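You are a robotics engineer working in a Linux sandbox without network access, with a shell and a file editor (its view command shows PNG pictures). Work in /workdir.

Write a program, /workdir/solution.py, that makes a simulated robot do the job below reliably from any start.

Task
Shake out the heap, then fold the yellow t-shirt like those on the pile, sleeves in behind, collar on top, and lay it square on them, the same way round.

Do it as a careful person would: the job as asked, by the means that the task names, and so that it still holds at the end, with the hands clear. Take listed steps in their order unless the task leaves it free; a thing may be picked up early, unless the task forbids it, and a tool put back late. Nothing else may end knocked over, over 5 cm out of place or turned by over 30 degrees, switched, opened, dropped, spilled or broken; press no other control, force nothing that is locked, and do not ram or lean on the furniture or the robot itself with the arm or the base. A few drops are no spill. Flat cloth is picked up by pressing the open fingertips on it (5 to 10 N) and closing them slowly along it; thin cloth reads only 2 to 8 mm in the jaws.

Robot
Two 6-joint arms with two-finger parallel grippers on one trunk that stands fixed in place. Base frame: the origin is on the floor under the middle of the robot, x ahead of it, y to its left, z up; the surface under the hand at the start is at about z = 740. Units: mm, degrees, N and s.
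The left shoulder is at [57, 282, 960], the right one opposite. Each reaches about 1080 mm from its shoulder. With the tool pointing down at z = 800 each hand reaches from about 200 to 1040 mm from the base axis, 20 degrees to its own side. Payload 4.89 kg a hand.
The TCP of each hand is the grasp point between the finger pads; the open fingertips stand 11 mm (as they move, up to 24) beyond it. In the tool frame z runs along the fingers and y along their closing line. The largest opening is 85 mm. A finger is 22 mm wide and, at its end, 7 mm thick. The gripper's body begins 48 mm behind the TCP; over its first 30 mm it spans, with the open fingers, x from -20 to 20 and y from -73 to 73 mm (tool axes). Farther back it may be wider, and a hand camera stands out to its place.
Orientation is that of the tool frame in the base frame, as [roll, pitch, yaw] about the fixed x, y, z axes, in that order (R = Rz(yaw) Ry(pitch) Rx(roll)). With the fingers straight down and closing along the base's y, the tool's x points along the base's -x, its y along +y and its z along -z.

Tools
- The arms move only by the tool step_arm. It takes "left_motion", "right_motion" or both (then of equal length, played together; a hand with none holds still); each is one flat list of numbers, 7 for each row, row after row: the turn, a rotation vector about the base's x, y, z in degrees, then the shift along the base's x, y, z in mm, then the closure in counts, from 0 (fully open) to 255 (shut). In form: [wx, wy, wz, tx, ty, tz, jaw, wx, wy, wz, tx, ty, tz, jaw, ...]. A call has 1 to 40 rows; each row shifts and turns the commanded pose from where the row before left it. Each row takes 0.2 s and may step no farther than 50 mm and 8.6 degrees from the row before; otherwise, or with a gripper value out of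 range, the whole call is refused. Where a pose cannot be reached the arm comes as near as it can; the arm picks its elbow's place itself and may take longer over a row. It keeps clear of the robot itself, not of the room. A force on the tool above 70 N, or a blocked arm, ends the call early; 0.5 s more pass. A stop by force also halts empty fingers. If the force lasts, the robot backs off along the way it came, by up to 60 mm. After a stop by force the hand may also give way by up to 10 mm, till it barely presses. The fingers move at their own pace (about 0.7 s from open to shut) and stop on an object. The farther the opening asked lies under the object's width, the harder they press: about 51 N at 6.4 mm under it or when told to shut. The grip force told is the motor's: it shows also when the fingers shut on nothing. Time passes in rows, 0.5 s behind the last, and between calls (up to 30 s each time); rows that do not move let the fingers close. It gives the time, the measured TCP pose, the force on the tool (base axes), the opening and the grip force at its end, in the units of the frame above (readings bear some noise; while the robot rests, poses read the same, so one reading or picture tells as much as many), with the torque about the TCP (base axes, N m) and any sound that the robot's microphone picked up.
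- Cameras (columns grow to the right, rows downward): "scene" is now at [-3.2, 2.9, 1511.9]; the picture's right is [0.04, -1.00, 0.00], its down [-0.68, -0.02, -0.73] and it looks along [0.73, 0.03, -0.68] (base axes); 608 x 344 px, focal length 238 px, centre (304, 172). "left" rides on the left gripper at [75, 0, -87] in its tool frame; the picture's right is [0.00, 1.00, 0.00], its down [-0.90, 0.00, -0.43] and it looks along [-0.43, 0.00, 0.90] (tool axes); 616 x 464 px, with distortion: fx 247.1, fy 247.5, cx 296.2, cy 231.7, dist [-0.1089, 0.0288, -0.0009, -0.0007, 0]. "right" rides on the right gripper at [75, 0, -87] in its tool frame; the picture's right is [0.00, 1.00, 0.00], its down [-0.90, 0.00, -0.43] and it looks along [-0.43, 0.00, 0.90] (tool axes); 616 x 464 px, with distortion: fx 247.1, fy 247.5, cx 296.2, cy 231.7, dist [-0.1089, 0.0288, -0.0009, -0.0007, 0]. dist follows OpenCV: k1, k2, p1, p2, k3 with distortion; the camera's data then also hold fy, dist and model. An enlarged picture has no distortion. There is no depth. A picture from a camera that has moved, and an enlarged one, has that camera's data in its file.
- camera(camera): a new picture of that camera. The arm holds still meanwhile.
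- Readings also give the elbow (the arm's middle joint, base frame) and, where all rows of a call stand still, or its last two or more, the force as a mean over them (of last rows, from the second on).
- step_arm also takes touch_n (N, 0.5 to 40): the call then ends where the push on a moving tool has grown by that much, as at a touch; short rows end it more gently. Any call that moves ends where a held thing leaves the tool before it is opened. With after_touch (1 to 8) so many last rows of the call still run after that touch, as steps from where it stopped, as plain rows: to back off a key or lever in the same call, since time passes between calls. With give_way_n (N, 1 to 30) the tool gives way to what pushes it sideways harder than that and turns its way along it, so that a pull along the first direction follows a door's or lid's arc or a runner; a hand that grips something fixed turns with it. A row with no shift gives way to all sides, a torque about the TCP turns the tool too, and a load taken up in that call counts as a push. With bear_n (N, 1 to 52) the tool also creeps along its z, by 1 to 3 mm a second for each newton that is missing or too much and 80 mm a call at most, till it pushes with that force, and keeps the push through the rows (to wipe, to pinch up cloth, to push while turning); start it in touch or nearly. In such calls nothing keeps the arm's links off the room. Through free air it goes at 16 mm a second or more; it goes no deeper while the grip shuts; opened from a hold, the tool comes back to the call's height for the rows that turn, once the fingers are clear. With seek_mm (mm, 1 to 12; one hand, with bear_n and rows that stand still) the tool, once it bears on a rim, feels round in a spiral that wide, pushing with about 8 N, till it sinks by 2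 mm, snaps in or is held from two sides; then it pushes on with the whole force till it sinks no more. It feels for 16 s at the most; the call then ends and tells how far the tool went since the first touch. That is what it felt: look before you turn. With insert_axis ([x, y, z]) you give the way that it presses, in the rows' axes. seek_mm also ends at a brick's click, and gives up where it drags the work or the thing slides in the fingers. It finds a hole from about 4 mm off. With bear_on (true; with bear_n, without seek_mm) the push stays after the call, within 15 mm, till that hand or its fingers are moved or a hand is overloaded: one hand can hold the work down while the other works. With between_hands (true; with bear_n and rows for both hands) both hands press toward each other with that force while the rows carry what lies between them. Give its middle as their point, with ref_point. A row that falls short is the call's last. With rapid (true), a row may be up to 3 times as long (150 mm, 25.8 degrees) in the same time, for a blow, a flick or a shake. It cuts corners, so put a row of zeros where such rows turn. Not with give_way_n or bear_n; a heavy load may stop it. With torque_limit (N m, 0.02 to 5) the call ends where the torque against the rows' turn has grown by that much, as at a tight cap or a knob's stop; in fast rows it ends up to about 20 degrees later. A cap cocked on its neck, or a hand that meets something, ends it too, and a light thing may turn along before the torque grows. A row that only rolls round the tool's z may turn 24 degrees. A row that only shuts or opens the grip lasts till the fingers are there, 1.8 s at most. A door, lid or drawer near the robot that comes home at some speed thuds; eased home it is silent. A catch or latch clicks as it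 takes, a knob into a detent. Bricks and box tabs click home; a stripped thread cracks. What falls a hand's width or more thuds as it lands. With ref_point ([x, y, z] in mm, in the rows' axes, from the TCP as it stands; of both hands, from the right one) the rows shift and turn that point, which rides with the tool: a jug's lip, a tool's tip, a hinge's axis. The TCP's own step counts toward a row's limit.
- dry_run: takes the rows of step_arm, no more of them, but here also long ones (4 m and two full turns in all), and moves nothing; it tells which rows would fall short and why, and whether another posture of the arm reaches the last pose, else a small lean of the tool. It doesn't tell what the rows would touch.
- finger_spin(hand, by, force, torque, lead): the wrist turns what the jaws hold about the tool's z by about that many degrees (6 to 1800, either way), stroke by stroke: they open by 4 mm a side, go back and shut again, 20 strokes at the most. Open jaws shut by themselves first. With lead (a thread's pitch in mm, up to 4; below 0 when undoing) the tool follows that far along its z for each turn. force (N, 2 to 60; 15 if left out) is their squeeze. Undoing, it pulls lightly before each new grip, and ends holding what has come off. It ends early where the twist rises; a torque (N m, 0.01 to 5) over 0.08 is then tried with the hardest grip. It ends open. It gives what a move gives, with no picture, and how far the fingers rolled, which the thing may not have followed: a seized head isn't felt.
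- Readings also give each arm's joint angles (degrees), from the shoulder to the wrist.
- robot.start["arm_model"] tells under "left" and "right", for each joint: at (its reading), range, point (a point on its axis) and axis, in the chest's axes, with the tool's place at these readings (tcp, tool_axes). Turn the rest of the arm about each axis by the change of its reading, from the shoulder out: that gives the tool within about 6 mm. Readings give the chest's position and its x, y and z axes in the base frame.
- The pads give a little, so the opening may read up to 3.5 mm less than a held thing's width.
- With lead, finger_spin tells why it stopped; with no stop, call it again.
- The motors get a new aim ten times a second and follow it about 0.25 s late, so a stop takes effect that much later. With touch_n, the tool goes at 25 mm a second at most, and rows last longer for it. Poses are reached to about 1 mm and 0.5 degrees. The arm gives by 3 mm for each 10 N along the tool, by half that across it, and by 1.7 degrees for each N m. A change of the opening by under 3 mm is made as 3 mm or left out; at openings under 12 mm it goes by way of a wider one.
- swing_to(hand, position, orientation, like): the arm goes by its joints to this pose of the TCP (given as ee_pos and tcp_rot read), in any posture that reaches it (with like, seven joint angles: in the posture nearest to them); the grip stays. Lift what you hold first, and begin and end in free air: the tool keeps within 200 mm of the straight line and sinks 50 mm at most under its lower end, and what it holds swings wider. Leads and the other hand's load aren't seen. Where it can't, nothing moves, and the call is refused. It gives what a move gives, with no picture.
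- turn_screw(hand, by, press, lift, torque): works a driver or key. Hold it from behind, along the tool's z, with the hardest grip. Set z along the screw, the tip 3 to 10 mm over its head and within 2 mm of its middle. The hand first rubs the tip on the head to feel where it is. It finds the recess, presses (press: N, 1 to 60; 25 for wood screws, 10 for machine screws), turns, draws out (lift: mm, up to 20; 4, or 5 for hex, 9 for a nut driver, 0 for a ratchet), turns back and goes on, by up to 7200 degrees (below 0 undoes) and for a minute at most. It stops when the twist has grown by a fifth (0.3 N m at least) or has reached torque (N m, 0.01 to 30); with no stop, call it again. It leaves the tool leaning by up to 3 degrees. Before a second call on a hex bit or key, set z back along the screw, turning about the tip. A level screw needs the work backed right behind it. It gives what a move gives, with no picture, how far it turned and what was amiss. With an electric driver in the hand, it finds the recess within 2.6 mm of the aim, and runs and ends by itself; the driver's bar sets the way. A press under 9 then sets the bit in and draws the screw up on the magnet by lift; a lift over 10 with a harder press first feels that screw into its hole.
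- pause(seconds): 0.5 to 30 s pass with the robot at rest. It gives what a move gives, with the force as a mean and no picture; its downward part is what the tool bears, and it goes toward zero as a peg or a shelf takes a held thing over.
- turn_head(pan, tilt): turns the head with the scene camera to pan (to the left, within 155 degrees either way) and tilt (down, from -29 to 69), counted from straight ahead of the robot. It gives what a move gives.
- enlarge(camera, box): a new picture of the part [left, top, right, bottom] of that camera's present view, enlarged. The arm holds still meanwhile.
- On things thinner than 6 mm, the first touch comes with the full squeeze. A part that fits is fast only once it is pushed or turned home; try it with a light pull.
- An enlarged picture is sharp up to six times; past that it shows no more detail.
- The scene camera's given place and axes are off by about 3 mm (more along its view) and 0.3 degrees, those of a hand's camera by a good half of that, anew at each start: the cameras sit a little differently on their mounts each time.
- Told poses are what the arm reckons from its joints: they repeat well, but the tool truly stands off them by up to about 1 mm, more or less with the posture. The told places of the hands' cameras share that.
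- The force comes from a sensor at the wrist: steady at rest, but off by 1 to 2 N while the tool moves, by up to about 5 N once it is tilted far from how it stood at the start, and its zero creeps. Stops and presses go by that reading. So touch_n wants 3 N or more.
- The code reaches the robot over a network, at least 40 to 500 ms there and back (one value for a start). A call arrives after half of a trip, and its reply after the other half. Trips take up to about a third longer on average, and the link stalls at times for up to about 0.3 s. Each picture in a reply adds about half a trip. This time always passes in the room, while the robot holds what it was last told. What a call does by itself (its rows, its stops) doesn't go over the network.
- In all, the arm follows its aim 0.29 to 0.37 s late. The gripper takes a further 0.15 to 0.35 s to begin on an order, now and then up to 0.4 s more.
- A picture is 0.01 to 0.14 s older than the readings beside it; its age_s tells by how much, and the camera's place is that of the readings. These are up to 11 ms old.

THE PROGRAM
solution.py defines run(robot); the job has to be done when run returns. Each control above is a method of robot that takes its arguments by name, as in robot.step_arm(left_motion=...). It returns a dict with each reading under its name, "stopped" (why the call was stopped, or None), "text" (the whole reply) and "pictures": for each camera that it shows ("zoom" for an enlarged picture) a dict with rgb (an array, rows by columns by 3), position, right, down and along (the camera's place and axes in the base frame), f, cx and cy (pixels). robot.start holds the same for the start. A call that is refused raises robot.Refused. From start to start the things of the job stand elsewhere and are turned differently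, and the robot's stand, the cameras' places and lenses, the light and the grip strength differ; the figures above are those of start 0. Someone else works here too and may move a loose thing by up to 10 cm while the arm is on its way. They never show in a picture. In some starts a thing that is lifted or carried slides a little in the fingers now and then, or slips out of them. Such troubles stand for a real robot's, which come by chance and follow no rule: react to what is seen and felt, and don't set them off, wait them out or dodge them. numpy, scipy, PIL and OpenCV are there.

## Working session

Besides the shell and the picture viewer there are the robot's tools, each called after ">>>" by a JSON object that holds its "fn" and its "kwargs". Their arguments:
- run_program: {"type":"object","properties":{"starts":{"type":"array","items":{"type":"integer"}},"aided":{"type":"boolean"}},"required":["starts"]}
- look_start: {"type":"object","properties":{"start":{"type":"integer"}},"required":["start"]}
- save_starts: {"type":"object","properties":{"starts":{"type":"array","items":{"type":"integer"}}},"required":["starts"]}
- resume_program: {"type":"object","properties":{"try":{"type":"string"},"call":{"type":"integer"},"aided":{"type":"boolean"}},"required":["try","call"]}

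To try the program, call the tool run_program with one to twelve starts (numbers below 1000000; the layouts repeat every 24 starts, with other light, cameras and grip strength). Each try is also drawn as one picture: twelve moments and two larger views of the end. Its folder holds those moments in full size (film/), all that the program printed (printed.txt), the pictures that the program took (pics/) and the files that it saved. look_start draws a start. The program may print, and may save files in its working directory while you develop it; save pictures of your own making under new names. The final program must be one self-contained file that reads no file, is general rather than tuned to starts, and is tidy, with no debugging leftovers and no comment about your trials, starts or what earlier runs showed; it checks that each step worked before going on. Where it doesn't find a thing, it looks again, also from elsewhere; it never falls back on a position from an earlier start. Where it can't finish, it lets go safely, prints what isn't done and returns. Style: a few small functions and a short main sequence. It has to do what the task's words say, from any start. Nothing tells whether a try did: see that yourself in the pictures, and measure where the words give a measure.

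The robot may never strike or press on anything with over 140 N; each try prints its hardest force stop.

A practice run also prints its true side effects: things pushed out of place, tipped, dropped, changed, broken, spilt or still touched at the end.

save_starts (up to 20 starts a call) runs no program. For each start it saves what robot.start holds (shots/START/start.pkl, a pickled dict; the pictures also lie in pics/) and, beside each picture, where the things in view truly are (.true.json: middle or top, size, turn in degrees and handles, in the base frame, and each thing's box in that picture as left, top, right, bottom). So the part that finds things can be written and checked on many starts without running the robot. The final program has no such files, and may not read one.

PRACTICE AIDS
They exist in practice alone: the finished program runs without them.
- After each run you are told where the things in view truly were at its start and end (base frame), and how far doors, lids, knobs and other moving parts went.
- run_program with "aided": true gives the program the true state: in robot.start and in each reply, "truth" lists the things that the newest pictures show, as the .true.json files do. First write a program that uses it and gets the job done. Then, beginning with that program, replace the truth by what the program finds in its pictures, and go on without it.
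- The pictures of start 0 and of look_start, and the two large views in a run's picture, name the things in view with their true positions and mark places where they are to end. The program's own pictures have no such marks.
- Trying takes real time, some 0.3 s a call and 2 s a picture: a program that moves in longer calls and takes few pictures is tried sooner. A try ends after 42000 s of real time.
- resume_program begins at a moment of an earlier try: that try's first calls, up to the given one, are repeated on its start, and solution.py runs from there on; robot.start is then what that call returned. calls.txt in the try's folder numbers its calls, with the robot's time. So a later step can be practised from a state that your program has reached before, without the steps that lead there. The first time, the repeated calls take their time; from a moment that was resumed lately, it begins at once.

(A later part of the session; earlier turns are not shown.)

```bash
cd /workdir; cat dev/e6.py
```

```text
G = dict(A=dict(out=4, t0=6, t1=18, force=8), B=dict(out=4, t0=12, t1=12, force=8), C=dict(out=4, t0=0, t1=0, force=12),
         D=dict(out=-9, t0=5, t1=15, force=9), E=dict(out=None, t0=0, t1=0, force=10), F=dict(out=4, t0=9, t1=35, force=8))
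V = {7:  dict(short=18, tries='CAF', lmax=0,  twist=0, ftilt=45, stroke=0, lat=62),
     8:  dict(short=18, tries='ADF', lmax=20, twist=0, ftilt=45, stroke=1, lat=62),
     1:  dict(short=25, tries='BFA', lmax=35, twist=35, ftilt=45, stroke=0, lat=62),
     16: dict(short=28, tries='DAF', lmax=20, twist=35, ftilt=30, stroke=1, lat=62),
     3:  dict(short=12, tries='FAD', lmax=45, twist=45, ftilt=45, stroke=0, lat=62),
     22: dict(short=18, tries='EAF', lmax=35, twist=0, ftilt=45, stroke=1, lat=66)}
PARK = {h: leg([430, 470*SIDE[h]], 260, 0, [0, 0]) for h in HANDS}
STRAIGHT = dict(left=-90, right=90)
class Trouble(Exception): pass

def look(b, tag, centre, half, height=3):
    return View(b.zoom(cube([*centre, TZ], [*half, 0]), tag), height, b.offset)

def pinch(b, view, spots, deep, yaw={}, thick=2, corner=False):
    gap = deep+10
    def over(z): return {h: leg(e+u*(deep-gap/2), z, yaw_for(h, u, yaw.get(h)), [0, 0], gap) for h, (e, u) in spots.items()}
    b.go('over', over(100), step=120)
    shifts = []
    for h, (e, u) in list(spots.items()):
        close = View(b.r.camera(camera=h)['pictures'][h], rows=250)
        if corner:
            p, w = min(close.corners(), key=lambda k: norm(k[0]-e)); log('  corner', h, e.round(), p.round(), round(ang(u)), round(ang(w)))
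            spots[h] = p, unit(w+u) if corner == 2 else w
        else:
            d, cost = match(view, close, e); log('  match', h, d, round(cost, 3))
            spots[h] = e+d, u; shifts.append(d)
    if shifts: b.offset = b.offset+np.mean(shifts, 0)
    b.go('down', over(30+thick), over(thick-1))
    b.go('close', *[{h: leg(e+u*(deep-gap/2*(1-f)), gap=gap*(1-f)) for h, (e, u) in spots.items()} for f in (0, .5, 1)], bear_n=7)
    if any(b.last[h+'_finger_gap'] < 0.8 for h in spots): raise Trouble('empty')
    return spots

def grab(b, view, spots, short, out, t0, t1, force):
    deep, z0 = short+22, 0
    if out is None: deep, out, z0 = short+43, -short-7, 4
    gap = deep+out
    def at(g, z):
        w = max(g, 5); tilt = t0+(t1-t0)*((gap+7)/(w+7)-1)/((gap+7)/12-1); s = np.sin(np.radians(tilt))
        return {h: leg(e+u*(deep-w/2), z0+z+(w/2+4)*s-57+np.sqrt(57**2-(w/2-5)**2), yaw_for(h, u, STRAIGHT[h]), u*tilt, g) for h, (e, u) in spots.items()}
    b.go('over', at(gap, 100), step=120)
    for h, (e, u) in list(spots.items()):
        close = View(b.r.camera(camera=h)['pictures'][h], rows=250); d, cost = match(view, close, e)
        spots[h] = close.edge(e+d, -u, 15), u; log('  match', h, d, round(cost, 3), e.round(), spots[h][0].round())
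    b.go('down', at(gap, 35), at(gap, 2))
    b.go('press', *[at(gap, 1)]*3, bear_n=force)
    z = {h: b.aim[h][2]-at(gap, 0)[h][2] for h in spots}; log('  z', z)
    b.go('close', *[{h: l+A(0, 0, z[h]-0.3, 0, 0, 0, 0) for h, l in at(g, 0).items()} for g in (*np.linspace(gap, 14, 5), 0)], bear_n=force)
    return deep

def release(b, hands, gap=24, stroke=None, park=True):
    tilt = {h: np.radians(norm(tool_lean(h, b.aim[h])[0])) for h in hands}
    z = {h: b.aim[h][2]-TZ+gap/2*np.sin(tilt[h])*0.7 for h in hands}
    b.go('open', {h: leg(z=z[h], gap=gap) for h in hands})
    if stroke: p = {h: b.xy(h)+stroke[h]*38 for h in hands}; legs = [{h: leg(p[h], z[h]+2) for h in hands}, {h: leg(z=z[h]+70) for h in hands}]
    else:
        back = {h: -tool_lean(h, b.aim[h])[1] for h in hands}; p = {h: b.xy(h)+back[h][:2]*35 for h in hands}
        legs = [{h: leg(p[h], z[h]+back[h][2]*35+up, lean=b.aim[h][4:6]*k) for h in hands} for up, k in ((0, 0.85), (50, 0.5))]
    legs.append({h: leg([np.clip(p[h][0], 430, 760), p[h][1]+SIDE[h]*110], 190, lean=[0, 0]) for h in hands})
    b.go('away', *legs, *([{h: PARK[h] for h in hands}] if park else []), step=120)

def fold(b, moves, tilt, k=0.7, zend=12, splay=0):
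    P0 = {h: b.xy(h) for h in moves}; legs = []
    for f in np.arange(1, 9)/8:
        w = (1-np.cos(np.pi*f))/4+f/2
        legs.append({h: leg(P0[h]+d*w, 2+k*norm(d)*np.sqrt(max(0, w*(1-w)))+zend*min(1, 3*f), lean=(-unit(d)*tilt-A(0, SIDE[h]*splay))*f) for h, d in moves.items()})
    b.go('fold', *legs)

def run(robot):
    try: job(robot)
    except Trouble as e: print('trouble', e)

def job(robot):
    b = Bot(robot); k = which(robot); v = V[k]; log(k, v); b.tell(robot.start); b.offset = A(0, 0)
    b.go('park', PARK, step=120)
    whole = b.zoom(cube([700, -150, TZ], [330, 520, 0])); c = View(whole).points.mean(0); pile = pile_pose(View(whole, 38)); log(pile)
    Y = max(0, pile['centre'][1]+330)
    def both(x, half, z, **kw): return {h: leg([x, Y+SIDE[h]*half], z, **{a: c[h] if isinstance(c, dict) else c for a, c in kw.items()}) for h in HANDS}
    view = look(b, 'heap', c, (170, 170)); e, u = max(view.corners(), key=lambda k: k[0]@heading(115)); u = unit(view.points.mean(0)-A(25, 0)-e)
    pinch(b, view, {'left': (e, u)}, 18, corner=2); p = b.xy('left'); u = unit(view.points.mean(0)-A(25, 0)-p)
    b.go('drag', dict(left=leg(z=40)), dict(left=leg(p-u*120, 55)), dict(left=leg(p-u*330, 35)))
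    view = look(b, 'dragged', p-u*100, (260, 280)); p = b.xy('left')
    pinch(b, view, {'right': max(view.corners(), key=lambda k: norm(k[0]-p))}, 26, corner=1)
    d0 = norm(b.xy('left')-b.xy('right'))
    b.go('rise', {h: leg(z=60) for h in HANDS}, both(620, max(d0/2, 215), 450, yaw=STRAIGHT))
    b.go('stretch', dict(both(620, 300, 450), step=10), touch_n=3)
    half = norm(b.xy('left')-b.xy('right'))/2-8; log('half', half)
    b.go('shake', *[both(x, half, z) for x, z in ((620, 450), (720, 500), (620, 430), (720, 500), (620, 430), (620, 430))], step=149)
    b.go('lay', both(840, half, 400), both(450, half, 45), both(415, half, 14), step=60)
    release(b, HANDS)
    view = look(b, 'laid', (580, Y), (270, 300)); s = square_end(view.points, 150); log(s); a, l = s['a'], s['l']
    if not (290 < s['width'] < 345 and s['fill'] > 0.9 and a[0] > 0.7): raise Trouble('hem not free')
    pinch(b, view, {h: (view.edge(a*s['end']+l*(s['mid']+SIDE[h]*(s['width']/2-16)), a, 25), -a) for h in HANDS}, 22, yaw=STRAIGHT)
    half = norm(b.xy('left')-b.xy('right'))/2+3; x0 = (b.xy('left')[0]+b.xy('right')[0])/2; Lb = s['length']-22
    up, past = 12, 30; xf = x0-Lb
    b.go('rise', both(x0-Lb*0.15, half, Lb*0.35, yaw=STRAIGHT), both(x0-Lb*0.55, half, Lb*0.8), both(xf-past, half, Lb+up))
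    b.go('lay', both(xf+Lb*0.4, half, (Lb+up)*0.85), both(765, half, 45, lean=[-40, 0]), both(785, half, 11, lean=[-50, 0]))
    release(b, HANDS)
    view = look(b, 'flat', (580, Y), (270, 300)); s = square_end(view.points, 150, 0, 20); log(s)
    if s['length'] < 410: raise Trouble('not flat')
    def sleeve(side):
        t, q = view.points@s['a'], side*(view.points@s['l']-s['mid']); top = t < s['end']-s['length']/2
        far = q[top].max(); return view.edge(s['a']*t[top & (q > far-14)].mean()+s['l']*(s['mid']+side*far), side*s['l'])
    w = 92
    for side in (1, -1):
        a, l = s['a'], s['l']
        if side < 0: s['mid'] += s['width']/2-w
        P = dict(zip(HANDS[::side], (view.edge(a*(s['end']-22)+l*(s['mid']+side*155), side*l), sleeve(side))))
        pinch(b, view, {h: (P[h], -side*l) for h in P}, 22, yaw=dict(left=0, right=0))
        fold(b, {h: -side*l*2*(side*(P[h]@l-s['mid'])-w-22+2) for h in P}, 50, zend=10 if side > 0 else 13)
        release(b, HANDS)
        view = look(b, 'side', (580, Y), (270, 270)); s = square_end(view.points, 150, 0, 20); log(s)
    a, l = s['a'], s['l']
    spots = {h: (view.edge(a*s['end']+l*(s['mid']+SIDE[h]*64), a), -a) for h in HANDS}
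    top = s['end']-s['length']; t = view.points@a; mid_top = np.mean(np.percentile(view.points[(t > top+40) & (t < top+90)]@l, [1, 99])); log('mid', s['mid'], mid_top)
    pinch(b, view, spots, 26, thick=4, yaw=STRAIGHT); half = norm(b.xy('left')-b.xy('right'))/2+1
    fold(b, {h: a*(top+v['short']+22)+l*(mid_top+SIDE[h]*half)-b.xy(h) for h in HANDS}, 45, k=0.6, zend=16, splay=5)
    release(b, HANDS, 28)
    # pile
    pc = pile['centre']
    b.go('above', dict(right=leg(pc+A(0, 30), 300, 90, [0, 0], 0)), step=120)
    pic = b.r.camera(camera='right')['pictures']['right']; H = 41
    b.go('back', dict(right=PARK['right']), step=120)
    pile = pile_pose(View(pic, H-3, rows=250)); log(H, pile, b.pile['centre'], b.pile['yaw']); pc, pa = pile['centre'], pile['a']; pl = perp(pa)
    for name in v['tries']:
        view = look(b, 'half', (470, Y), (190, 200)); s = square_end(View(b.pic, 10, b.offset).points, 150, 0, 20); log(name, s); a, l = s['a'], s['l']
        t = view.points@a; mid = np.mean(np.percentile(view.points[(t > t.min()+30) & (t < t.min()+70)]@l, [1, 99]))
        spots = {h: (view.edge(a*t.min()+l*(mid+SIDE[h]*v['lat']), -a), a) for h in HANDS}
        Lk = s['end']-np.mean([e@a for e, u in spots.values()]); log('packet', Lk, s['width'])
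        deep = grab(b, view, spots, v['short'], **G[name]); Lg = Lk-deep
        half = norm(b.xy('left')-b.xy('right'))/2+2; m = (b.xy('left')+b.xy('right'))/2
        def pair(p, d, z, tilt=0, twist=0): return {h: leg(p+perp(d)*SIDE[h]*half, z, ang(d)-90*SIDE[h]+twist*(h == 'left'), -heading(ang(d)+twist*(h == 'left'))*tilt) for h in HANDS}
        b.go('lift', pair(m+a*Lg*0.04, a, Lg*0.2), pair(m+a*Lg*0.2, a, Lg*0.5))
        b.zoom(cube([*(m+a*60), 790], [110, 130, 60]), 'lifted')
        if b.neck[2] > TZ+Lg*0.5-35: break
        b.go('put back', pair(m+a*Lg*0.04, a, Lg*0.2, -25), pair(m, a, 18, -40)); release(b, HANDS, 28)
    else: raise Trouble('no grip')
    goal = pc+pa*(Lg-Lk/2+2); diag = unit(pa*(Lg-Lk/2)-pl*half)
    for delta in range(0, 300, 5):
        if norm(tool_lean('left', A(*(goal+pl*half-diag*delta), TZ+H+14, 0, 0, 0, 0))[0]) <= v['lmax']: break
    log('delta', delta, 'Lg', Lg); end = goal-diag*delta
    b.go('lift', pair(m+a*Lg*0.6, a, Lg*0.9), pair(m+a*Lg*0.8, a, Lg+H+30), pair(end-pa*(Lg+35), pa, Lg+H+30))
    b.zoom(cube([*(end-pa*Lg), 880], [130, 190, 140]), 'carried')
    b.go('lay', pair(end-pa*(Lg-15), pa, H+Lg*0.9), pair(end-pa*35, pa, H+45, v['ftilt'], v['twist']), pair(end, pa, H+16, v['ftilt'], v['twist']))
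    b.zoom(cube([*((pc+end-pa*100)/2), 790], [190, 200, 30]), 'down')
    if delta:
        release(b, ['left'], 28, stroke={'left': pa} if v['stroke'] else None)
        b.zoom(cube([*((pc+end-pa*100)/2), 790], [190, 200, 30]), 'left off')
        b.go('pull', dict(right=leg(b.xy('right')+diag*delta), step=20))
        release(b, ['right'], 28, stroke={'right': pa} if v['stroke'] else None)
    else: release(b, HANDS, 28, stroke={h: pa for h in HANDS} if v['stroke'] else None)
    b.zoom(cube([*pc, 790], [160, 160, 30]), 'end')
    b.go('above', dict(right=leg(pc+A(0, 30), 300, 90, [0, 0], 0)), step=120)
    b.r.camera(camera='right')
```

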